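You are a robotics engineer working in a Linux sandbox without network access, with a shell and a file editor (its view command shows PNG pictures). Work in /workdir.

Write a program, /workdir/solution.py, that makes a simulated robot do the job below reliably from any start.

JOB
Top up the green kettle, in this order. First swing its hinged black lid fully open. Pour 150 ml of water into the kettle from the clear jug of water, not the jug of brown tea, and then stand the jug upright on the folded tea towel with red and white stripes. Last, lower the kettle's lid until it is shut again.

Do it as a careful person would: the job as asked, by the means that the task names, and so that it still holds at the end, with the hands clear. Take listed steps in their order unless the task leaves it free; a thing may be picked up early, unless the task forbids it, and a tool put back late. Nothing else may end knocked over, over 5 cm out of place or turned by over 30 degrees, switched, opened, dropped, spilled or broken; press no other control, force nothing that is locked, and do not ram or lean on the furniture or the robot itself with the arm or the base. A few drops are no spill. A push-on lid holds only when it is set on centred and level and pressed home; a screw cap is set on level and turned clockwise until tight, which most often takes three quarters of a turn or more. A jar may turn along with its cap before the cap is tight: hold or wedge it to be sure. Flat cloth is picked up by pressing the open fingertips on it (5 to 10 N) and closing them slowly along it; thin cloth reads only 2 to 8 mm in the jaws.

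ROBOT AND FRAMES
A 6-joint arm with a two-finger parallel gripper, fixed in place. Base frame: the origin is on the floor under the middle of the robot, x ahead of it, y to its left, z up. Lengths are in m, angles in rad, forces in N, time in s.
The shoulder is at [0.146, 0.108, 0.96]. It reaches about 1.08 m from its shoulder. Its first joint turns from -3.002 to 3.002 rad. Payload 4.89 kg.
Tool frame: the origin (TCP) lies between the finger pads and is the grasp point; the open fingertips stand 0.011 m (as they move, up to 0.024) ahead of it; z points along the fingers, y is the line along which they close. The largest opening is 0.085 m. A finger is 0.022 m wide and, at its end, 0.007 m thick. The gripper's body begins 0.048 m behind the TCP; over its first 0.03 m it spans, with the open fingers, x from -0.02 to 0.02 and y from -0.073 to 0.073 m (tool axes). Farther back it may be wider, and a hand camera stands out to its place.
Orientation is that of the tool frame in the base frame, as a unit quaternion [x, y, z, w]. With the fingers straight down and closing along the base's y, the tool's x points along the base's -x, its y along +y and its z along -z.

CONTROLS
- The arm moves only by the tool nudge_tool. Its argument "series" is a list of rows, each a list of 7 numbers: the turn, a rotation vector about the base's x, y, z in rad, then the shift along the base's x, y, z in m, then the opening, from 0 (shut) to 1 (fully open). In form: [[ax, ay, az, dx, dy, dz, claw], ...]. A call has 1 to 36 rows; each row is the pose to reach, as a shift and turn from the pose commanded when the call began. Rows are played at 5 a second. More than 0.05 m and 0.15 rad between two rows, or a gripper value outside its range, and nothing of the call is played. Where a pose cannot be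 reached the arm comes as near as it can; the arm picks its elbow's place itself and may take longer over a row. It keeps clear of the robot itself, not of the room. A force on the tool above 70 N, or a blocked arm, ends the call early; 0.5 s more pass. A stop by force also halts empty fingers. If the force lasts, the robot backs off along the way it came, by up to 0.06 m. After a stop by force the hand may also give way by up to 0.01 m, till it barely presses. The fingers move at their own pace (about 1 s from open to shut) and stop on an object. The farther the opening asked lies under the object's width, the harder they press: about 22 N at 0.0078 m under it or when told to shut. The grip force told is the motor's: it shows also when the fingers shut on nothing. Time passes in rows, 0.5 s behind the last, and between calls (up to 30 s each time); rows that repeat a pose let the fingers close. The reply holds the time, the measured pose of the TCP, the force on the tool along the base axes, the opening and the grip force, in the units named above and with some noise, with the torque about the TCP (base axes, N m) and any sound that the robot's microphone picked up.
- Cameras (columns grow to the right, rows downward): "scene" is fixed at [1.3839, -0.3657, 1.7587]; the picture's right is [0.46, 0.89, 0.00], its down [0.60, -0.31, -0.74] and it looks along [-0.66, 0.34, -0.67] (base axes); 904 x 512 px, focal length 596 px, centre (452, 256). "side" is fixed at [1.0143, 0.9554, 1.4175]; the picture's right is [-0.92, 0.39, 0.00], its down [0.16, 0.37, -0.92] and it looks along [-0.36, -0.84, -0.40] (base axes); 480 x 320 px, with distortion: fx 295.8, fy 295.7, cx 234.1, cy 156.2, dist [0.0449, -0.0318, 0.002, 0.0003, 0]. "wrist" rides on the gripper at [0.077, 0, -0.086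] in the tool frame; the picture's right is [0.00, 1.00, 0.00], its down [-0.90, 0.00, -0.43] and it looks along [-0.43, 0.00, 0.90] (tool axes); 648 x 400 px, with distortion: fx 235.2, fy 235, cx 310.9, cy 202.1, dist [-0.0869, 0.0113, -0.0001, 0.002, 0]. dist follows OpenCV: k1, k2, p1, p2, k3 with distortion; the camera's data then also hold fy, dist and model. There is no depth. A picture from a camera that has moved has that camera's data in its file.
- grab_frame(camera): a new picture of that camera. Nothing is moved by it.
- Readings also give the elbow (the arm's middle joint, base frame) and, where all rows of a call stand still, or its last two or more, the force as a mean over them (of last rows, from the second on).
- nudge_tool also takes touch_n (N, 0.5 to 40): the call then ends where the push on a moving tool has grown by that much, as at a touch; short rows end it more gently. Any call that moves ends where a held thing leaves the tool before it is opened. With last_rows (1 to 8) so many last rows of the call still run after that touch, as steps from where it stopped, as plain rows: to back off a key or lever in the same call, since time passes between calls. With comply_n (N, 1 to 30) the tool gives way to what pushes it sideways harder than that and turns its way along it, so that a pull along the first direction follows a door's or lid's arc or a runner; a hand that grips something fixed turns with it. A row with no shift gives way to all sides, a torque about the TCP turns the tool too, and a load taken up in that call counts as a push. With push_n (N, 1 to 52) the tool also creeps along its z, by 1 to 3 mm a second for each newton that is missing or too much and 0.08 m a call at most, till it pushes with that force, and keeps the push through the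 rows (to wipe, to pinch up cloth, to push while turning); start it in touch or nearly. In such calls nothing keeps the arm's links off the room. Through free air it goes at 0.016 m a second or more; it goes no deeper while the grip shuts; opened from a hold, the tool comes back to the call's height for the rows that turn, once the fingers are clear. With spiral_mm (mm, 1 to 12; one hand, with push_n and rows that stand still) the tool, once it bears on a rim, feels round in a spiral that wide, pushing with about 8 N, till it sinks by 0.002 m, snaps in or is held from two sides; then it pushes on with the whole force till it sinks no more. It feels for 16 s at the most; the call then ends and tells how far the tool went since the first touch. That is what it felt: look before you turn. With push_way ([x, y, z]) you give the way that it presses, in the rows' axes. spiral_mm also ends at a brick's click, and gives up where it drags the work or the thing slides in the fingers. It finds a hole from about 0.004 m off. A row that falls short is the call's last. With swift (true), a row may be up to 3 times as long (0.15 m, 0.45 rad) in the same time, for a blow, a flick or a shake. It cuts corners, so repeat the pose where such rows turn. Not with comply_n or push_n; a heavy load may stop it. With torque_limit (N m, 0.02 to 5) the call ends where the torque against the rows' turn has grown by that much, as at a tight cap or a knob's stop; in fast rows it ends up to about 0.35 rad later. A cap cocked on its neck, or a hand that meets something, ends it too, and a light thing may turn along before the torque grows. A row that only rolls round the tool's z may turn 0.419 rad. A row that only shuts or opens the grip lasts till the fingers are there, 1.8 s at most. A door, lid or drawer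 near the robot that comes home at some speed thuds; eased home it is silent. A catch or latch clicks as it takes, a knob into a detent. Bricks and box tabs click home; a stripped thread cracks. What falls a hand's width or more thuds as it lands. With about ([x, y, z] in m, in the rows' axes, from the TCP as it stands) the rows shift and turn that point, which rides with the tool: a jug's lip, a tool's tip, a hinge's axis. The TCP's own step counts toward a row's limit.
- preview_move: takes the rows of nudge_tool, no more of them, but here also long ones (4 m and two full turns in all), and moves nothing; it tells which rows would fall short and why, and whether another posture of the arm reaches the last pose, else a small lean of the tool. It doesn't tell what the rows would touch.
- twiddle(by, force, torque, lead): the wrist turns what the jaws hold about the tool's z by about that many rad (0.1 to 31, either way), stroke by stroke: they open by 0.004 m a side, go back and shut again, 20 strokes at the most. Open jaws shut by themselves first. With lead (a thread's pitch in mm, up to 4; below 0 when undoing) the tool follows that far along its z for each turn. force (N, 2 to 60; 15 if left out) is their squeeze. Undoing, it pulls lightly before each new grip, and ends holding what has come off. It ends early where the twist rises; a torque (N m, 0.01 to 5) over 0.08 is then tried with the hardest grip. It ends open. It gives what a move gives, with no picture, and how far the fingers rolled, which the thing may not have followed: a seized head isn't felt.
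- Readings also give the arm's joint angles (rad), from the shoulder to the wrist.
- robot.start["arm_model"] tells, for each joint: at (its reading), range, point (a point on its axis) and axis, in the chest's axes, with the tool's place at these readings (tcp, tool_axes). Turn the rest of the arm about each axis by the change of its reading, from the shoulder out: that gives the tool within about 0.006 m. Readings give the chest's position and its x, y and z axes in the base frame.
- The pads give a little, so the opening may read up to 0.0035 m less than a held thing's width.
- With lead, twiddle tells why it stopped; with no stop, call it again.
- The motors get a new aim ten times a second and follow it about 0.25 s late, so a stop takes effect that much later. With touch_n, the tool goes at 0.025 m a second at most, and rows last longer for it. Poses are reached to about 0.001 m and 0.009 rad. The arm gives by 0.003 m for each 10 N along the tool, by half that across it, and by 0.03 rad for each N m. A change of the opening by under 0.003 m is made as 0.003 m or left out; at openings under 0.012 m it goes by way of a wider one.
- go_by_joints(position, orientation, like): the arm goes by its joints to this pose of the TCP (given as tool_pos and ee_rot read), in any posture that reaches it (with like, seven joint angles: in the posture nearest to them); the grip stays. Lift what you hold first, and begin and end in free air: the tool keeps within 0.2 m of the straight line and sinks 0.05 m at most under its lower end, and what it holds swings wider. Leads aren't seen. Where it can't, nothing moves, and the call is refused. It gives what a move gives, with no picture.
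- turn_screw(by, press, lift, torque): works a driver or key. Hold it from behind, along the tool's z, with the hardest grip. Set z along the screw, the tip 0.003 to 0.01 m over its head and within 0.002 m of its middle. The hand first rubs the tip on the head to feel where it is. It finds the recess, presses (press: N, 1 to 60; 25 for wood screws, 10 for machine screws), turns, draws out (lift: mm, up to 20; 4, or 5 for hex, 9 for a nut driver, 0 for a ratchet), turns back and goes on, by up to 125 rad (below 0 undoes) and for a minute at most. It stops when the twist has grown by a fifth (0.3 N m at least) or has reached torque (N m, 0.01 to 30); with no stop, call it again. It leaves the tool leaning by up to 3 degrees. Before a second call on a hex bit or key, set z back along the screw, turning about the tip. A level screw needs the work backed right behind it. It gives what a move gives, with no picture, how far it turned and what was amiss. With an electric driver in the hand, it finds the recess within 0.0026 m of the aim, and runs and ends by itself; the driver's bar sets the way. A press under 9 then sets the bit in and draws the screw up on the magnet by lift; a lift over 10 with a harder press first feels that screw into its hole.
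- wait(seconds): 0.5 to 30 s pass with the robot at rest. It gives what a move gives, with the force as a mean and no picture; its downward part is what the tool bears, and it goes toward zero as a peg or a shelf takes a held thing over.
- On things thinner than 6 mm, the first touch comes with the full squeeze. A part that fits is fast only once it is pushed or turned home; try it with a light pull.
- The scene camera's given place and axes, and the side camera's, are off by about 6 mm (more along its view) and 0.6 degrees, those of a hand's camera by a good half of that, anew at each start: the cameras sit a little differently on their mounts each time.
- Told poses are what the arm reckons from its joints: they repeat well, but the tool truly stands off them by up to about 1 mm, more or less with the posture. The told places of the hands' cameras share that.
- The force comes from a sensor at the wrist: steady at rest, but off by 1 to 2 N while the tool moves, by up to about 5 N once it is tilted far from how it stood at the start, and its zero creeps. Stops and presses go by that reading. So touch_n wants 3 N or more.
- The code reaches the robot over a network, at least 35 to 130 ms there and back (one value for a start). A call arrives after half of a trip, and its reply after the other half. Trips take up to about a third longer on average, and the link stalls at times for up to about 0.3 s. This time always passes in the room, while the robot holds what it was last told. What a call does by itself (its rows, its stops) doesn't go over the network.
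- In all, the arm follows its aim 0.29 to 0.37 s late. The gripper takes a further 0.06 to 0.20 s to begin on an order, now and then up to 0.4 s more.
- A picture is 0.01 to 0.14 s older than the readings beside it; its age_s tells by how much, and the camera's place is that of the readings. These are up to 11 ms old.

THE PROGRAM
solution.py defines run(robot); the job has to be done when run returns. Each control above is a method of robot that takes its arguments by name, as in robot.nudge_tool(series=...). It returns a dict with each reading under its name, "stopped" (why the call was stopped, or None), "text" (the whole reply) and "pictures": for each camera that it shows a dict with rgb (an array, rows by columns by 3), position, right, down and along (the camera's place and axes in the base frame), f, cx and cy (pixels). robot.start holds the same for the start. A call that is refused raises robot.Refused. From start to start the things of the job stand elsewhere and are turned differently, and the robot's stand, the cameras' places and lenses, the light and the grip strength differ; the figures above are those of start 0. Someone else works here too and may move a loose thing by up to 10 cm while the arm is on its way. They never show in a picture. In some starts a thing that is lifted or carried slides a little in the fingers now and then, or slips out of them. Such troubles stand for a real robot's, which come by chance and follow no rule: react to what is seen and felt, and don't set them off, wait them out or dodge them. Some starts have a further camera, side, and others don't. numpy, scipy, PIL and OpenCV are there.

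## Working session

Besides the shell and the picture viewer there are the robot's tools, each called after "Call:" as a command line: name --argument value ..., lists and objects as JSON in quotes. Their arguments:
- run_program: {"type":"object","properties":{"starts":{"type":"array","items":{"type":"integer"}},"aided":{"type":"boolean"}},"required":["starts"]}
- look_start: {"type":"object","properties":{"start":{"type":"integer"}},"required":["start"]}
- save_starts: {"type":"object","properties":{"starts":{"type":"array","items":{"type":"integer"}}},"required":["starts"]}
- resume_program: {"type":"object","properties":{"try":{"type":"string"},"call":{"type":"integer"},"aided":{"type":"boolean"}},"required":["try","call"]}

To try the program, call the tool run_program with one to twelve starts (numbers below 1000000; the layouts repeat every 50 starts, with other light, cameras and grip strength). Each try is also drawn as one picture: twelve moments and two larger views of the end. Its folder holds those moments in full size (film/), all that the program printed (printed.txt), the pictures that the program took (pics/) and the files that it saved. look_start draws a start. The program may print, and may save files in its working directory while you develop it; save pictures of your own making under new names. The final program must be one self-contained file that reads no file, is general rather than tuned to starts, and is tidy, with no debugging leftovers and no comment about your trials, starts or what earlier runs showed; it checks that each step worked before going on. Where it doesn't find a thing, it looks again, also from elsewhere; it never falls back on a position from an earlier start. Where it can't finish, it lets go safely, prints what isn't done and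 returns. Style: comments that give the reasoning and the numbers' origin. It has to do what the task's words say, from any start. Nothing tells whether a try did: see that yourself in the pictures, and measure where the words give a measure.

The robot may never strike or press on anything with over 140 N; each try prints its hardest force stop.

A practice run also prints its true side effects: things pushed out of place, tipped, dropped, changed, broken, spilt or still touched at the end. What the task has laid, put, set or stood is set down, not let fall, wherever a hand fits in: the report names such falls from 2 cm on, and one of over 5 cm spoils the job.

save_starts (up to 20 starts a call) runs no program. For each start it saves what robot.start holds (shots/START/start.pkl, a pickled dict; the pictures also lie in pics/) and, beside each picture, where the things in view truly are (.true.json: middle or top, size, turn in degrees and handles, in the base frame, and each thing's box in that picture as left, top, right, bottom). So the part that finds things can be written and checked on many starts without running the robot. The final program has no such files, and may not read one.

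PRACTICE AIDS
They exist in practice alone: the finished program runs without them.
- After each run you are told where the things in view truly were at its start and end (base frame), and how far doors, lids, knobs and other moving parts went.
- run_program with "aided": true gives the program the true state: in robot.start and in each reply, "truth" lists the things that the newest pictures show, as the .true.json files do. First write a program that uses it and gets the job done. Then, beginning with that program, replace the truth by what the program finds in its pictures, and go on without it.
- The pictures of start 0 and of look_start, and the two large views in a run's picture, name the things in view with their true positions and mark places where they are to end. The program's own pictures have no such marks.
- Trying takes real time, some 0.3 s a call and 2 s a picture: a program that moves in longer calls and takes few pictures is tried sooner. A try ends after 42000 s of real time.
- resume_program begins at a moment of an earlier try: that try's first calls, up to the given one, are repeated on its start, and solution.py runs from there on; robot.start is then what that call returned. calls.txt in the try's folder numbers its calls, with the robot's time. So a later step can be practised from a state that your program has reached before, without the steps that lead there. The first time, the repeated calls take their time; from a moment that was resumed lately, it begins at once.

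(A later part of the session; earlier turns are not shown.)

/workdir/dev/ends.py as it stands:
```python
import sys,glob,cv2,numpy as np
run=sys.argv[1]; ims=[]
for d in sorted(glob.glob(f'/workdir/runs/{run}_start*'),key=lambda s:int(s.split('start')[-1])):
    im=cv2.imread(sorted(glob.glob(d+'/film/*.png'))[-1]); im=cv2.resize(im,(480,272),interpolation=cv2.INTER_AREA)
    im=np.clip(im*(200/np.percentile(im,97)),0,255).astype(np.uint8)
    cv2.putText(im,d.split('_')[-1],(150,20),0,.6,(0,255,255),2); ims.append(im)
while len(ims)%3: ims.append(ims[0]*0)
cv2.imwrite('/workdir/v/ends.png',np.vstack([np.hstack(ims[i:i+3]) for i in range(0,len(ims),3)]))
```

```bash
cd /workdir && sed -n 1300,1700p solution.py
```

```text
                lift, self.lift = self.lift, None
                if lift is not None:
                    self.arm.go(lift, speed=0.1)
                return self.go_warily(path, spheres)
        raise Setback('no clear way was found for the arm')

    def go_warily(self, path, spheres):
        """Free moves pass over the jug, but not over the kettle, which somebody may have shifted
        by 0.1 m. So the arm halts for a look before it comes as near as that."""
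        if self.kettle:
            near = self.kinematics.clearance(path, spheres, [self.kettle], floor=0) < 0.1
            if (halt := near.argmax()) > 1:
                self.arm.go(path[:halt])
                path = path[halt:]
            if near.any():
                planned_for = self.held
                self.watch_kettle()
                # A longer slide would use up most of the 0.025 m that a way keeps clear.
                need(planned_for is None or length(place(planned_for - self.held)) < 0.018,
                     'the jug has slid in the hand')
        self.arm.go(path)

    # Looking

    def grips_wall(self):
        """Flat, soft pads on the curved wall of 0.003 m read from half to three times that."""
        return 0.0015 < self.arm.width() < 0.0095

    def look(self):
        """A wrist picture. A jug in the hand is measured in it and then blanked out."""
        arm = self.arm
        view = arm.look(exact=self.held is None)
        if self.held is not None:
            need(self.grips_wall(), 'the jug has slipped out of the hand')
            jug, share = fit_in_hand(Jug(arm.pose @ self.held), view,
                                     place(arm.pose @ shift(TIP / 2 * Z)))
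            self.water_seen, self.firm = None, False
            if share > 0.6:     # a right fit gets about 0.8, and one that is 2 cm off under 0.6
                self.held = np.linalg.inv(arm.pose) @ jug.pose
                self.firm = bite_of(self.held) > self.FIRM_BITE
                if tilt_of(jug.pose) < 10 * DEG and (level := water_level(jug, view, self.water)):
                    self.water_seen = volume(level, tilt_of(jug.pose))
            hide_jug([view], Jug(arm.pose @ self.held))
        return view

    def survey(self):
        """Find the things on the worktop, looking from more places while one is missing."""
        views, self.kettle_exact = [], False
        for x, y in [(0.47, 0.25), (0.47, -0.12), (0.4, -0.35), (0.4, 0.45), (0.53, 0.05)]:
            # From here the camera looks down by 40 degrees and the hand clears the open lid.
            camera = shift([x, y, COUNTER + 0.48]) @ turn(Z, np.pi / 2) @ turn(X, 130 * DEG)
            self.travel(camera @ np.linalg.inv(self.arm.camera))
            self.arm.grip(WIDE)
            views.append(self.look())
            if len(views) > 1 and self.locate(views[-3:] + self.arm.look_fixed()):
                return
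        raise Setback('the kettle, the jug of water and the towel were not all found')

    def locate(self, views):
        kettle = find(Kettle, views, self.kettle.state if self.kettle else 0.0)
        jug = find(Jug, views)
        if jug:
            hide_jug(views, jug)
        towel = find_towel(views)
        self.kettle, self.jug = kettle or self.kettle, jug or self.jug
        self.towel = self.towel if towel is None else towel
        return kettle and jug and towel is not None

    def views_of(self, target, distances, count):
        """Pictures of a point from sides, and with turns of the camera, that differ well."""
        poses = viewpoints(self.arm, target, distances, degrees(45, 57), self.things())
        joints = self.kinematics.inverse(poses)
        sights = unit(place(poses @ self.arm.camera) - target)
        views, sameness = [], 0
        for _ in range(count):
            costs = sameness + abs(joints - self.arm.joints()) @ [1, 1, 1, 0.7, 0.7, 0.5]
            self.travel(*poses[np.argsort(costs)[:12]])
            self.arm.grip(WIDE)
            views.append(self.look())
            sameness += 6 * ramp(length(sights - unit(place(views[-1].told) - target)), 0.7, 0)
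            if not self.calibrated:
                sameness += 6 * ramp(length(turn_between(self.arm.pose, poses)), 1.5, 0)
        return views

    def measure(self, thing, height, distances, play):
        """Fit a thing to close pictures. The first time, this also calibrates the wrist camera's
        mount, which is some mm off; a third picture and the worktop's height tell the two apart."""
        count, reaches, mount_play = ((2, (6, 4, 3), np.zeros(6)) if self.calibrated else
                                      (3, (14, 8, 4, 3), np.repeat([0.005, 0.006], 3)))
        views = self.views_of(place(thing.pose) + height * Z, distances, count)
        thing = fit(oriented(thing, views, 25), views, play, reaches, mount_play=mount_play)
        need(min(support(thing, [view])[0] for view in views) > 0.5,
             f'the {type(thing).__name__.lower()} is not where it was seen')
        self.arm.mount, self.calibrated = views[0].mount, True
        return thing, views

    def measure_kettle(self):
        self.kettle, _ = self.measure(self.kettle, 0.15 + 0.04 * np.sin(self.kettle.state),
                                      [0.25, 0.29], [0.01, 0.01, 0.001, 0, 0, 0.08, 0.08])
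        self.kettle_exact = True

    def measure_jug(self):
        """The jug may stand on the worktop or on the towel, so its height is left open."""
        jug, views = self.measure(self.jug, 0.09, [0.21, 0.24],
                                  [0.01, 0.01, 0.01, 0.02, 0.02, 0.08, 0])
        levels = [level for view in views if (level := water_level(jug, view))]
        # Only water is greener than the dry wall, so this also tells it from tea.
        need(levels or self.filled, 'no water shows in the jug')
        # Something green behind the dry wall can feign a line, but only above the real one.
        self.jug = replace(jug, state=min(levels, default=jug.state))
        if levels:
            self.water = volume(self.jug.state)
        return views

    def watch_kettle(self):
        """The arm may hide the kettle, so it counts as moved only if it shows better elsewhere."""
        views, spot = [self.look()] + self.arm.look_fixed(), place(self.kettle.pose)
        here = likeness(Kettle, spot, views)
        seen = here < 0.65 and find(Kettle, views, self.kettle.state, max(0.55, here + 0.15))
        if seen and 0.02 < length(place(seen.pose) - spot) < 0.13:
            self.kettle = seen
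            raise Setback('the kettle has been moved')

    def confirm(self, thing):
        """Make sure that nobody has moved a thing since it was measured."""
        views, leeway = [self.look()], 0.005
        if support(thing, views)[1] < 30:
            views, leeway = self.arm.look_fixed(), 0.025    # those cameras may be 2 cm off
        for view in views:
            seen = fit(thing, [view], [leeway, leeway, 0.001, 0, 0, 0.02, 0.01], (10, 6, 4))
            if (support(seen, [view], spread=1.8)[0] > 0.5
                    and length(place(seen.pose) - place(thing.pose)) < leeway):
                return
        raise Setback(f'the {type(thing).__name__.lower()} is not where it was measured')

    # The lid

    def swing_lid(self, target):
        for strokes in range(4):
            self.measure_kettle()
            # A shut lid is measured to half a degree, and an unlatched one stands open by 2.5. An
            # open one may read a few degrees low, which is the likelier the more it was pushed.
            leeway = max(1.5, strokes + 0.5) * DEG if target else 1.2 * DEG
            if (target - self.kettle.state if target else self.kettle.state) < leeway:
                return
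            # Two degrees past the end make up for the play of the bar in the jaws.
            aim = target + (2 if target else -2) * DEG
            stroke = lid_stroke(self.arm, self.kettle, [self.jug], aim)
            need(stroke, 'the lid is out of reach')
            self.make_stroke(stroke)
        raise Setback('the lid does not stay where it is put')

    def make_stroke(self, stroke):
        arm = self.arm
        arm.grip(stroke.opening)
        self.travel(stroke.poses[0])
        self.confirm(self.kettle)
        finished = False
        try:
            arm.go(stroke.poses[1:2], speed=0.025, touch_n=5)
            self.confirm(self.kettle)
            if stroke.opening:
                arm.grip(0)
                need(0.005 < arm.width() < 0.012, "the jaws missed the lid's bar of 0.008 m")
            arm.heard = ''
            finished = arm.glide(stroke.poses[2:-2], speed=0.022, spin=0.25, touch_n=15)
            if stroke.angles[-1] < 0 and length(place(arm.pose - stroke.poses[-3])) < 0.01:
                self.press_home()
            self.kettle = replace(self.kettle, state=np.clip(stroke.angles[-1], 0, Kettle.OPEN))
        finally:
            arm.grip(stroke.opening)
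            arm.glide(stroke.poses[-2:] if finished else [arm.pose @ shift(-0.045 * Z)], speed=0.06)

    def press_home(self):
        """Press the lid down until its catch clicks, which may take up to 40 N. The arm acts as a
        spring, of about 10 N for each 0.004 m, so it is eased off before the jaws open."""
        arm = self.arm
        for _ in range(4):
            if 'click' not in arm.heard:
                arm.go([moved(arm.pose, -0.004 * Z)], speed=0.01)
        arm.go([moved(arm.pose, place(arm.measured() - arm.pose) - 0.001 * Z)], speed=0.02)

    def open_lid(self):
        self.swing_lid(Kettle.OPEN)

    def shut_lid(self):
        self.swing_lid(0.0)

    # Taking the jug and setting it down

    def holding(self, poses):
        """The tool's poses for these of the jug."""
        return poses @ np.linalg.inv(self.held)

    def take_jug(self, amount):
        """Grip the jug, as just measured, in such a way that this amount can be poured."""
        arm = self.arm
        stand = plan_grasp(self.kinematics, self.jug, self.kettle, self.towel, amount)
        need(stand, 'the jug cannot be taken in a way that serves')
        arm.grip(ASTRIDE)
        self.travel(stand.leave[-1])
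        self.confirm(self.jug)
        try:
            arm.go(stand.leave[::-1], speed=0.025, touch_n=5)
            self.confirm(self.jug)
            arm.grip(0)
            need(self.grips_wall(), "the jaws missed the jug's wall")
        except Setback:
            arm.grip(ASTRIDE)
            arm.glide(stand.leave[-1:], speed=0.06)
            raise
        self.held = stand.held
        self.lift = self.holding(stand.lift[1:])
        self.look()
        need(self.firm, 'the jug does not sit firmly in the hand')

    def can_lower(self, stand):
        """Whether the spot is still in reach with the jug as it now sits in the hand."""
        poses = self.holding(stand.lift)
        exits, _ = ways_out(self.kinematics, poses[:1], self.held)
        return self.kinematics.just_reaches(np.r_[poses, exits[0]])

    def lower(self, stand):
        """Set the jug down. The last 0.03 m are felt for, as it may have slid since it was seen."""
        arm, spot = self.arm, stand.lift[0]
        arm.go(self.holding([*stand.lift[:1:-1], moved(spot, 0.03 * Z)]), speed=0.1)
        arm.glide(self.holding([moved(spot, (COUNTER - 0.009 - place(spot)[2]) * Z)]),
                  speed=0.012, touch_n=4)
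        need(self.grips_wall(), 'the jug has slipped out of the hand')
        need(arm.reading['stopped'], 'nothing bears the jug where it is to stand')
        self.jug = replace(self.jug, pose=levelled(arm.pose @ self.held))
        self.let_go()

    def let_go(self):
        paths, _ = ways_out(self.kinematics, self.arm.pose[None], self.held)
        self.held = self.lift = None
        self.arm.grip(ASTRIDE)
        if place(self.arm.pose)[2] - TIP < COUNTER + TOWEL_THICKNESS + Jug.HEIGHT + 0.02:
            self.arm.glide(paths[0], speed=0.05)

    def put_back(self):
        """Stand the jug where it was taken from, or as near to that as the arm now reaches."""
        yaw, nearer = choices(degrees(0, 15, -15, 30, -30), [0, 0.01, 0.02])
        spots = moved(levelled(self.jug.pose) @ turn(Z, yaw),
                      nearer[:, None] * self.kinematics.inward(self.jug.pose))
        costs = 5 * abs(yaw) + 100 * nearer
        stand = plan_stand(self.kinematics, spots, costs, self.held, self.things())
        need(stand, 'the jug cannot be put back')
        self.travel(self.holding(stand.lift[-1]))
        self.lower(stand)

    # The water

    def gauge(self):
        """Take what the jug holds from the last look. An unexpected reading may be of something
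        green behind the jug, so it counts only once it is borne out from elsewhere."""
        amounts = [self.water]
        for count in range(4):
            if count:
                pose = self.holding(levelled(self.aloft() @ self.held))
                self.travel(*(moved(pose, back * self.kinematics.inward(pose) + up * Z)
                              for back, up in [(0.05, 0.04), (0.02, 0.05), (0.05, 0)]))
                self.look()
            if self.water_seen:
                if min(abs(self.water_seen - amount) for amount in amounts) < self.SHORTFALL:
                    self.water = self.water_seen
                    return
                amounts.append(self.water_seen)
        raise Setback('the water line cannot be made out')

    def missing(self):
        return AMOUNT - (self.filled - self.water if self.filled else 0)

    def pour(self):
        if not self.kettle_exact:
            self.open_lid()
        self.measure_jug()
        self.take_jug(max(self.missing(), self.SHORTFALL))
        self.gauge()        # seen from the same place before and after, errors of the view cancel
        for _ in range(3):
            if self.missing() > self.SHORTFALL:
                self.pour_once()
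                self.look()
                self.gauge()
        need(self.missing() <= self.SHORTFALL, 'too little water has run out')
        print(f'{self.filled - self.water:.0f} ml poured')

    def can_pass(self, poses):
        """Whether these poses over the kettle will do for the jug as it now sits in the hand."""
        spheres = load_spheres(self.held)
        return (self.firm and self.kinematics.just_reaches(poses)
                and self.kinematics.keeps_clear(poses, spheres, [self.kettle], 0.003))

    def carry_to_kettle(self, amount):
        """Returns the pour and the way into it. If the jug slides or swivels on the way, the hand
        has to make up for that, which may take another plan."""
        for _ in range(3):
            plan = plan_pour(self.kinematics, self.kettle, self.held, self.water, amount,
                             self.arm.joints())
            need(plan, 'the kettle cannot be poured into with this grasp')
            self.travel(plan[0].approach(self.kettle)[0])
            self.confirm(self.kettle)
            need(self.firm, 'the jug has slid in the hand')
            pour = replace(plan[0], held=self.held)
            approach = np.r_[[self.arm.pose], pour.approach(self.kettle)[2:]]
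            if self.can_pass(np.r_[approach, self.tipping(pour, amount)]):
                return pour, approach
        raise Setback('the jug keeps sliding in the hand')

    def tipping(self, pour, amount):
        return pour.poses(self.kettle, pour_tilts(self.water, peak_tilt(self.water, amount)))

    def pour_once(self):
        # Too little can be topped up, but too much cannot be taken back, so the aim is a bit low.
        arm, amount = self.arm, self.missing() - 2
        pour, approach = self.carry_to_kettle(amount)
        try:
            arm.go(approach, speed=0.15, spin=0.5)
            # The jug's weight now turns it the other way in the jaws, so it is measured again.
            self.confirm(self.kettle)
            poses = self.tipping(replace(pour, held=self.held), amount)
            need(self.can_pass(poses), 'the jug has slid in the hand')
            self.filled, self.water = self.filled or self.water, self.water - amount
            need(arm.play(poses), 'the pour was cut short')
        finally:
            reached = length(place(approach) - place(arm.pose)).argmin()
            arm.glide(approach[reached::-1], speed=0.15, spin=0.5)

    # The towel

    def carry_to_towel(self):
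        for _ in range(3):
            stand = plan_towel(self.kinematics, self.towel, self.held, self.things(),
                               self.arm.joints())
            need(stand, 'the towel cannot be reached with this grasp')
            self.travel(self.holding(stand.lift[-1]))
            views = [self.look()] + self.arm.look_fixed()
            hide_jug(views, Jug(self.arm.pose @ self.held))
            towel = find_towel(views)
            need(towel is not None, 'the towel is not where it was seen')
            if length(towel - self.towel) > 0.025:      # past the jug it is seen no better
                self.towel = towel
            elif self.can_lower(stand):
                return self.lower(stand)
        raise Setback('the towel, or the jug in the hand, does not stay in its place')

    def stand_jug(self):
        for _ in range(3):
            if self.held is not None:
                self.carry_to_towel()
            views = self.measure_jug()
            hide_jug(views, self.jug)
            towel = find_towel(views)
            if towel is not None:
                self.towel, off = towel, length((place(self.jug.pose) - towel)[:2])
                if off < TOWEL_SIDE / 2 - Jug.FOOT_RADIUS and tilt_of(self.jug.pose) < 5 * DEG:
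                    return
            self.take_jug(0)
        raise Setback('the jug does not stand on the towel')

    # Setbacks

    def free_hand(self):
        if self.held is not None and self.lift is None and self.grips_wall():
            self.put_back()
        elif self.held is not None:
            self.let_go()

    def attempt(self, step, tries=5):
        """After a setback, the hand is freed and everything is looked for anew. A refused move
        counts as one, and so does a fit that breaks down for want of anything to fit."""
        for count in range(tries):
            try:
                if count or self.kettle is None:
                    self.free_hand()
                    self.survey()
                step()
                return True
            except (Setback, self.arm.robot.Refused, ValueError) as trouble:
                print(f'setback: {trouble}')
        return False

    def withdraw(self):
        self.free_hand()
        self.travel(self.arm.home)


def run(robot):
    job = Job(robot)
    steps = [(job.open_lid, "opening the kettle's lid"), (job.pour, 'pouring 150 ml'),
             (job.stand_jug, 'standing the jug on the towel'), (job.shut_lid, 'shutting the lid')]
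    while steps and job.attempt(steps[0][0]):
        print(f'done: {steps.pop(0)[1]}')
    if not job.attempt(job.withdraw, tries=2):
        steps.append((job.withdraw, 'getting the hand clear'))
    if steps:
        print('not done: ' + ', '.join(name for _, name in steps))
```

Call:
run_program --starts '[122874,232375,733826,212577,221678,7929,13730,348181,358032,276733,277784,478985]'

```text
start 122874: the program ran to its end; ended at 217 s after 166 calls; force stops 0; side effects: none; picture: runs/044_start122874/film.png
truly, at the start (base frame, m): kettle lid middle [0.774, -0.323, 1.071], turned to -0.0 degrees (shut 0.0, open 95.0); water jug middle [0.717, -0.04, 0.935], turned 2.0 degrees; kettle middle [0.78, -0.297, 0.967], turned 77.0 degrees; folded tea towel middle [0.822, 0.137, 0.878], turned 91.0 degrees
truly, at the end (base frame, m): kettle lid middle [0.774, -0.322, 1.071], turned to -0.0 degrees (shut 0.0, open 95.0); water jug middle [0.802, 0.146, 0.952], turned 162.0 degrees; kettle middle [0.78, -0.295, 0.967], turned 77.0 degrees; folded tea towel middle [0.822, 0.137, 0.878], turned 91.0 degrees
truly, parts that move: kettle lid turns from 0 (shut) to 95 (open) degrees: -0 at the start, -0 to 95 on the way, -0 at the end; kettle hundred degree key slides from 0 (shut) to 3 (open) mm: -0 at the start, -0 to -0 on the way, -0 at the end; kettle eighty five degree key slides from 0 (shut) to 3 (open) mm: -0 at the start, -0 to -0 on the way, -0 at the end; kettle forty five degree key slides from 0 (shut) to 3 (open) mm: -0 at the start, -0 to -0 on the way, -0 at the end; peninsula top drawer slides from 0 (shut) to 450 (open) mm: 0 at the start, 0 to 0 on the way, 0 at the end
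done: opening the kettle's lid
154 ml poured
done: pouring 150 ml
done: standing the jug on the towel
done: shutting the lid

start 232375: the program ran to its end; ended at 231 s after 163 calls; force stops 0; side effects: none; picture: runs/044_start232375/film.png
truly, at the start (base frame, m): kettle lid middle [0.729, -0.388, 1.071], turned to -0.0 degrees (shut 0.0, open 95.0); water jug middle [0.781, -0.051, 0.935], turned -133.0 degrees; kettle middle [0.725, -0.361, 0.967], turned 99.0 degrees; folded tea towel middle [0.825, 0.516, 0.878], turned -37.0 degrees
truly, at the end (base frame, m): kettle lid middle [0.729, -0.387, 1.071], turned to -0.0 degrees (shut 0.0, open 95.0); water jug middle [0.785, 0.499, 0.952], turned 179.0 degrees; kettle middle [0.725, -0.361, 0.967], turned 99.0 degrees; folded tea towel middle [0.825, 0.516, 0.878], turned -37.0 degrees
truly, parts that move: kettle lid turns from 0 (shut) to 95 (open) degrees: -0 at the start, -0 to 95 on the way, -0 at the end; kettle hundred degree key slides from 0 (shut) to 3 (open) mm: -0 at the start, -0 to -0 on the way, -0 at the end; kettle eighty five degree key slides from 0 (shut) to 3 (open) mm: -0 at the start, -0 to -0 on the way, -0 at the end; kettle forty five degree key slides from 0 (shut) to 3 (open) mm: -0 at the start, -0 to -0 on the way, -0 at the end
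done: opening the kettle's lid
145 ml poured
done: pouring 150 ml
done: standing the jug on the towel
done: shutting the lid

start 733826: the program ran to its end; ended at 220 s after 172 calls; force stops 0; side effects: none; picture: runs/044_start733826/film.png
truly, at the start (base frame, m): kettle lid middle [0.746, -0.264, 1.071], turned to -0.0 degrees (shut 0.0, open 95.0); water jug middle [0.73, 0.011, 0.935], turned 104.0 degrees; kettle middle [0.742, -0.237, 0.967], turned 99.0 degrees; folded tea towel middle [0.801, 0.363, 0.878], turned -149.0 degrees
truly, at the end (base frame, m): kettle lid middle [0.745, -0.262, 1.071], turned to -0.0 degrees (shut 0.0, open 95.0); water jug middle [0.779, 0.373, 0.952], turned 152.0 degrees; kettle middle [0.742, -0.235, 0.967], turned 98.0 degrees; folded tea towel middle [0.801, 0.363, 0.878], turned -149.0 degrees
truly, parts that move: kettle lid turns from 0 (shut) to 95 (open) degrees: -0 at the start, -0 to 95 on the way, -0 at the end; kettle hundred degree key slides from 0 (shut) to 3 (open) mm: -0 at the start, -0 to -0 on the way, -0 at the end; kettle eighty five degree key slides from 0 (shut) to 3 (open) mm: -0 at the start, -0 to -0 on the way, -0 at the end; kettle forty five degree key slides from 0 (shut) to 3 (open) mm: -0 at the start, -0 to -0 on the way, -0 at the end; peninsula top drawer slides from 0 (shut) to 450 (open) mm: 0 at the start, 0 to 0 on the way, 0 at the end
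done: opening the kettle's lid
146 ml poured
done: pouring 150 ml
done: standing the jug on the towel
done: shutting the lid

start 212577: the program ran to its end; ended at 246 s after 178 calls; force stops 0; side effects: none; picture: runs/044_start212577/film.png
truly, at the start (base frame, m): kettle lid middle [0.769, -0.299, 1.071], turned to -0.0 degrees (shut 0.0, open 95.0); water jug middle [0.805, 0.073, 0.935], turned -138.0 degrees; kettle middle [0.761, -0.273, 0.967], turned 108.0 degrees; folded tea towel middle [0.826, 0.56, 0.878], turned 92.0 degrees
truly, at the end (base frame, m): kettle lid middle [0.768, -0.298, 1.071], turned to -0.0 degrees (shut 0.0, open 95.0); water jug middle [0.785, 0.536, 0.952], turned 176.0 degrees; kettle middle [0.76, -0.272, 0.967], turned 108.0 degrees; folded tea towel middle [0.826, 0.56, 0.878], turned 92.0 degrees
truly, parts that move: kettle lid turns from 0 (shut) to 95 (open) degrees: -0 at the start, -0 to 95 on the way, -0 at the end; kettle hundred degree key slides from 0 (shut) to 3 (open) mm: -0 at the start, -0 to -0 on the way, -0 at the end; kettle eighty five degree key slides from 0 (shut) to 3 (open) mm: -0 at the start, -0 to -0 on the way, -0 at the end; kettle forty five degree key slides from 0 (shut) to 3 (open) mm: -0 at the start, -0 to -0 on the way, -0 at the end; peninsula top drawer slides from 0 (shut) to 450 (open) mm: 0 at the start, 0 to 0 on the way, 0 at the end
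done: opening the kettle's lid
149 ml poured
done: pouring 150 ml
done: standing the jug on the towel
done: shutting the lid

start 221678: the program ran to its end; ended at 210 s after 158 calls; force stops 0; side effects: none; picture: runs/044_start221678/film.png
truly, at the start (base frame, m): kettle lid middle [0.78, -0.219, 1.071], turned to -0.0 degrees (shut 0.0, open 95.0); water jug middle [0.794, -0.034, 0.935], turned -122.0 degrees; kettle middle [0.78, -0.246, 0.967], turned -90.0 degrees; folded tea towel middle [0.858, 0.3, 0.878], turned -139.0 degrees
truly, at the end (base frame, m): kettle lid middle [0.78, -0.22, 1.071], turned to 0.0 degrees (shut 0.0, open 95.0); water jug middle [0.839, 0.267, 0.952], turned -100.0 degrees; kettle middle [0.781, -0.247, 0.967], turned -89.0 degrees; folded tea towel middle [0.858, 0.3, 0.878], turned -139.0 degrees
truly, parts that move: kettle lid turns from 0 (shut) to 95 (open) degrees: -0 at the start, -0 to 95 on the way, 0 at the end; kettle hundred degree key slides from 0 (shut) to 3 (open) mm: -0 at the start, -0 to -0 on the way, -0 at the end; kettle eighty five degree key slides from 0 (shut) to 3 (open) mm: -0 at the start, -0 to -0 on the way, -0 at the end; kettle forty five degree key slides from 0 (shut) to 3 (open) mm: -0 at the start, -0 to -0 on the way, -0 at the end
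done: opening the kettle's lid
144 ml poured
done: pouring 150 ml
done: standing the jug on the towel
done: shutting the lid

start 7929: the program ran to its end; ended at 229 s after 180 calls; force stops 0; side effects: none; picture: runs/044_start7929/film.png
truly, at the start (base frame, m): kettle lid middle [0.718, -0.097, 1.071], turned to -0.0 degrees (shut 0.0, open 95.0); water jug middle [0.723, 0.075, 0.935], turned -150.0 degrees; kettle middle [0.725, -0.123, 0.967], turned -75.0 degrees; folded tea towel middle [0.741, 0.548, 0.878], turned 146.0 degrees
truly, at the end (base frame, m): kettle lid middle [0.719, -0.099, 1.071], turned to 0.0 degrees (shut 0.0, open 95.0); water jug middle [0.745, 0.522, 0.952], turned -89.0 degrees; kettle middle [0.726, -0.125, 0.967], turned -75.0 degrees; folded tea towel middle [0.741, 0.548, 0.878], turned 146.0 degrees
truly, parts that move: kettle lid turns from 0 (shut) to 95 (open) degrees: -0 at the start, -0 to 94.9 on the way, 0 at the end; kettle forty five degree key slides from 0 (shut) to 3 (open) mm: -0 at the start, -0 to -0 on the way, -0 at the end; kettle eighty five degree key slides from 0 (shut) to 3 (open) mm: -0 at the start, -0 to -0 on the way, -0 at the end; kettle hundred degree key slides from 0 (shut) to 3 (open) mm: -0 at the start, -0 to -0 on the way, -0 at the end
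done: opening the kettle's lid
154 ml poured
done: pouring 150 ml
done: standing the jug on the towel
done: shutting the lid

start 13730: the program ran to its end; ended at 234 s after 161 calls; force stops 0; side effects: none; picture: runs/044_start13730/film.png
truly, at the start (base frame, m): kettle lid middle [0.79, -0.348, 1.071], turned to -0.0 degrees (shut 0.0, open 95.0); water jug middle [0.897, 0.224, 0.935], turned 1.0 degrees; kettle middle [0.766, -0.336, 0.967], turned 154.0 degrees; folded tea towel middle [0.793, 0.474, 0.878], turned 137.0 degrees
truly, at the end (base frame, m): kettle lid middle [0.788, -0.347, 1.071], turned to -0.0 degrees (shut 0.0, open 95.0); water jug middle [0.81, 0.46, 0.952], turned -50.0 degrees; kettle middle [0.764, -0.335, 0.967], turned 153.0 degrees; folded tea towel middle [0.793, 0.474, 0.878], turned 137.0 degrees
truly, parts that move: kettle lid turns from 0 (shut) to 95 (open) degrees: -0 at the start, -0 to 94.9 on the way, -0 at the end; kettle hundred degree key slides from 0 (shut) to 3 (open) mm: -0 at the start, -0 to -0 on the way, -0 at the end; kettle eighty five degree key slides from 0 (shut) to 3 (open) mm: -0 at the start, -0 to -0 on the way, -0 at the end; kettle forty five degree key slides from 0 (shut) to 3 (open) mm: -0 at the start, -0 to -0 on the way, -0 at the end; peninsula top drawer slides from 0 (shut) to 450 (open) mm: 0 at the start, 0 to 0 on the way, 0 at the end
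done: opening the kettle's lid
151 ml poured
done: pouring 150 ml
done: standing the jug on the towel
done: shutting the lid

start 348181: the program ran to its end; ended at 223 s after 159 calls; force stops 0; side effects: none; picture: runs/044_start348181/film.png
truly, at the start (base frame, m): kettle lid middle [0.74, -0.321, 1.071], turned to -0.0 degrees (shut 0.0, open 95.0); water jug middle [0.723, 0.138, 0.935], turned -145.0 degrees; kettle middle [0.734, -0.295, 0.967], turned 104.0 degrees; folded tea towel middle [0.762, 0.353, 0.878], turned 173.0 degrees
truly, at the end (base frame, m): kettle lid middle [0.74, -0.32, 1.071], turned to -0.0 degrees (shut 0.0, open 95.0); water jug middle [0.739, 0.345, 0.952], turned -160.0 degrees; kettle middle [0.733, -0.293, 0.967], turned 104.0 degrees; folded tea towel middle [0.762, 0.353, 0.878], turned 173.0 degrees
truly, parts that move: kettle lid turns from 0 (shut) to 95 (open) degrees: -0 at the start, -0 to 94.5 on the way, -0 at the end; kettle hundred degree key slides from 0 (shut) to 3 (open) mm: -0 at the start, -0 to -0 on the way, -0 at the end; kettle eighty five degree key slides from 0 (shut) to 3 (open) mm: -0 at the start, -0 to -0 on the way, -0 at the end; kettle forty five degree key slides from 0 (shut) to 3 (open) mm: -0 at the start, -0 to -0 on the way, -0 at the end; peninsula top drawer slides from 0 (shut) to 450 (open) mm: 0 at the start, 0 to 0 on the way, 0 at the end
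done: opening the kettle's lid
152 ml poured
done: pouring 150 ml
done: standing the jug on the towel
done: shutting the lid

start 358032: the program ran to its end; ended at 217 s after 168 calls; force stops 0; side effects: none; picture: runs/044_start358032/film.png
truly, at the start (base frame, m): kettle lid middle [0.812, -0.245, 1.071], turned to -0.0 degrees (shut 0.0, open 95.0); water jug middle [0.849, -0.047, 0.935], turned -174.0 degrees; kettle middle [0.797, -0.268, 0.967], turned -122.0 degrees; folded tea towel middle [0.865, 0.14, 0.878], turned -175.0 degrees
truly, at the end (base frame, m): kettle lid middle [0.812, -0.245, 1.071], turned to -0.0 degrees (shut 0.0, open 95.0); water jug middle [0.849, 0.118, 0.952], turned -120.0 degrees; kettle middle [0.797, -0.268, 0.967], turned -123.0 degrees; folded tea towel middle [0.865, 0.14, 0.878], turned -175.0 degrees
truly, parts that move: kettle lid turns from 0 (shut) to 95 (open) degrees: -0 at the start, -0 to 95 on the way, -0 at the end; kettle hundred degree key slides from 0 (shut) to 3 (open) mm: -0 at the start, -0 to -0 on the way, -0 at the end; kettle eighty five degree key slides from 0 (shut) to 3 (open) mm: -0 at the start, -0 to -0 on the way, -0 at the end; kettle forty five degree key slides from 0 (shut) to 3 (open) mm: -0 at the start, -0 to -0 on the way, -0 at the end
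done: opening the kettle's lid
152 ml poured
done: pouring 150 ml
done: standing the jug on the towel
done: shutting the lid

start 276733: the program ran to its end; ended at 215 s after 170 calls; force stops 0; side effects: none; picture: runs/044_start276733/film.png
truly, at the start (base frame, m): kettle lid middle [0.677, -0.31, 1.071], turned to -0.0 degrees (shut 0.0, open 95.0); water jug middle [0.742, -0.057, 0.935], turned 4.0 degrees; kettle middle [0.697, -0.291, 0.967], turned 44.0 degrees; folded tea towel middle [0.708, 0.226, 0.878], turned 45.0 degrees
truly, at the end (base frame, m): kettle lid middle [0.678, -0.308, 1.071], turned to -0.0 degrees (shut 0.0, open 95.0); water jug middle [0.699, 0.241, 0.952], turned 122.0 degrees; kettle middle [0.697, -0.289, 0.967], turned 44.0 degrees; folded tea towel middle [0.708, 0.226, 0.878], turned 45.0 degrees
truly, parts that move: kettle lid turns from 0 (shut) to 95 (open) degrees: -0 at the start, -0 to 95 on the way, -0 at the end; kettle hundred degree key slides from 0 (shut) to 3 (open) mm: -0 at the start, -0 to -0 on the way, -0 at the end; kettle eighty five degree key slides from 0 (shut) to 3 (open) mm: -0 at the start, -0 to -0 on the way, -0 at the end; kettle forty five degree key slides from 0 (shut) to 3 (open) mm: -0 at the start, -0 to -0 on the way, -0 at the end
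done: opening the kettle's lid
152 ml poured
done: pouring 150 ml
done: standing the jug on the towel
done: shutting the lid

start 277784: the program ran to its end; ended at 286 s after 221 calls; force stops 0; side effects: none; picture: runs/044_start277784/film.png
truly, at the start (base frame, m): kettle lid middle [0.71, -0.284, 1.071], turned to -0.0 degrees (shut 0.0, open 95.0); water jug middle [0.768, 0.057, 0.935], turned -65.0 degrees; kettle middle [0.73, -0.303, 0.967], turned -44.0 degrees; folded tea towel middle [0.742, 0.469, 0.878], turned 101.0 degrees
truly, at the end (base frame, m): kettle lid middle [0.709, -0.285, 1.071], turned to -0.0 degrees (shut 0.0, open 95.0); water jug middle [0.74, 0.44, 0.952], turned -92.0 degrees; kettle middle [0.729, -0.303, 0.967], turned -44.0 degrees; folded tea towel middle [0.742, 0.469, 0.878], turned 101.0 degrees
truly, parts that move: kettle lid turns from 0 (shut) to 95 (open) degrees: -0 at the start, -0 to 95 on the way, -0 at the end; kettle hundred degree key slides from 0 (shut) to 3 (open) mm: -0 at the start, -0 to -0 on the way, -0 at the end; kettle eighty five degree key slides from 0 (shut) to 3 (open) mm: -0 at the start, -0 to -0 on the way, -0 at the end; kettle forty five degree key slides from 0 (shut) to 3 (open) mm: -0 at the start, -0 to -0 on the way, -0 at the end
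done: opening the kettle's lid
144 ml poured
done: pouring 150 ml
done: standing the jug on the towel
done: shutting the lid

start 478985: the program ran to its end; ended at 279 s after 224 calls; force stops 0; side effects: none; picture: runs/044_start478985/film.png
truly, at the start (base frame, m): kettle lid middle [0.726, -0.267, 1.071], turned to -0.0 degrees (shut 0.0, open 95.0); water jug middle [0.803, -0.008, 0.935], turned -175.0 degrees; kettle middle [0.751, -0.256, 0.967], turned 24.0 degrees; folded tea towel middle [0.815, 0.519, 0.878], turned 171.0 degrees
truly, at the end (base frame, m): kettle lid middle [0.727, -0.267, 1.071], turned to 0.0 degrees (shut 0.0, open 95.0); water jug middle [0.776, 0.516, 0.952], turned 150.0 degrees; kettle middle [0.752, -0.255, 0.967], turned 25.0 degrees; folded tea towel middle [0.815, 0.519, 0.878], turned 171.0 degrees
truly, parts that move: kettle lid turns from 0 (shut) to 95 (open) degrees: -0 at the start, -0 to 95 on the way, 0 at the end; kettle hundred degree key slides from 0 (shut) to 3 (open) mm: -0 at the start, -0 to -0 on the way, -0 at the end; kettle eighty five degree key slides from 0 (shut) to 3 (open) mm: -0 at the start, -0 to -0 on the way, -0 at the end; kettle forty five degree key slides from 0 (shut) to 3 (open) mm: -0 at the start, -0 to -0 on the way, -0 at the end
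done: opening the kettle's lid
146 ml poured
done: pouring 150 ml
done: standing the jug on the towel
done: shutting the lid
```

```bash
cd /workdir && python dev/ends.py 044 && cd dev && timeout 560 python audit2.py 044 2>&1 | tail -60
```

```text
7929  [434. 434.] [271. 277.] diff 160 154 098:83%46/0°427 101:77%46/1°427 105:84%46/1°427 109:76%46/0° 113:84%44/1°287 114:84%44/1°286 118:85%44/1°287 122:78%43/1° 126:85%44/1°273 127:84%44/1°273 131:81%42/1°268
13730  [440. 440.] [298. 290.] diff 146 151 091:90%45/0°437 095:89%46/1°438 099:80%46/1°435 102:85%45/1° 106:84%45/1°286 108:81%45/1°289 113:84%34/2°287
122874  [391. 388.] [232. 241.] diff 153 154 097:79%52/0°385 100:75%52/0°386 104:76%52/0°386 107:72%52/0° 111:77%52/0°232 112:76%52/0°234 116:79%52/0°230
212577  [350. 344.] [198. 198.] diff 149 149 094:85%52/0°341 098:83%51/1°340 102:83%51/1°341 105:81%50/1° 109:85%49/1°203 110:84%49/1°206 114:83%50/1°202 115:82%49/1°204 119:82%49/1°205 121:83%50/1° 125:81%49/2°191 126:80%49/2°193 130:89%32/2°192
221678  [441. 436.] [284. 282.] diff 156 144 089:85%47/0°430 092:88%47/1°430 097:90%46/2°429 099:88%46/1° 103:91%46/2°285 104:90%46/2°285 108:85%38/2°284
232375  [418. 415.] [267. 270.] diff 148 145 094:85%49/0°410 098:83%49/1°411 102:86%49/0°409 105:82%49/0° 109:82%49/0°265 110:85%49/0°264 114:85%49/1°267
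276733  [447. 444.] [297. 300.] diff 147 152 103:80%44/0°442 106:79%44/1°441 110:83%43/1°441 113:85%44/1° 117:81%43/1°291 118:80%43/1°292 122:88%39/2°290
277784  [401. 404.] [244. 253.] diff 154 144 120:90%52/0°392 124:84%51/1°393 126:90%51/1°392 130:85%51/1°394 134:83%51/1° 138:85%51/1°248 139:85%51/1°248 143:84%51/1°244
348181  [413. 414.] [269. 274.] diff 141 152 090:80%50/0°415 094:78%50/1°406 098:80%49/0°407 101:84%50/1° 105:79%49/0°263 106:81%49/0°265 110:81%49/0°260
358032  [434. 432.] [273. 281.] diff 156 152 098:86%47/0°427 100:79%47/0°427 104:85%46/1°430 107:80%46/1° 113:85%41/2°275 114:85%41/2°279 118:82%31/2°278
478985  [403. 406.] [261. 262.] diff 143 146 130:85%51/0°401 132:85%51/1°400 136:82%51/1°401 138:78%51/1° 142:80%51/1°255 143:81%51/1°254 147:80%51/1°249
733826  [382. 378.] [231. 233.] diff 147 146 102:88%53/0°374 105:89%53/1°374 110:85%53/1°373 112:81%52/0° 116:86%53/1°228 117:86%53/1°227 121:82%53/1°228
```

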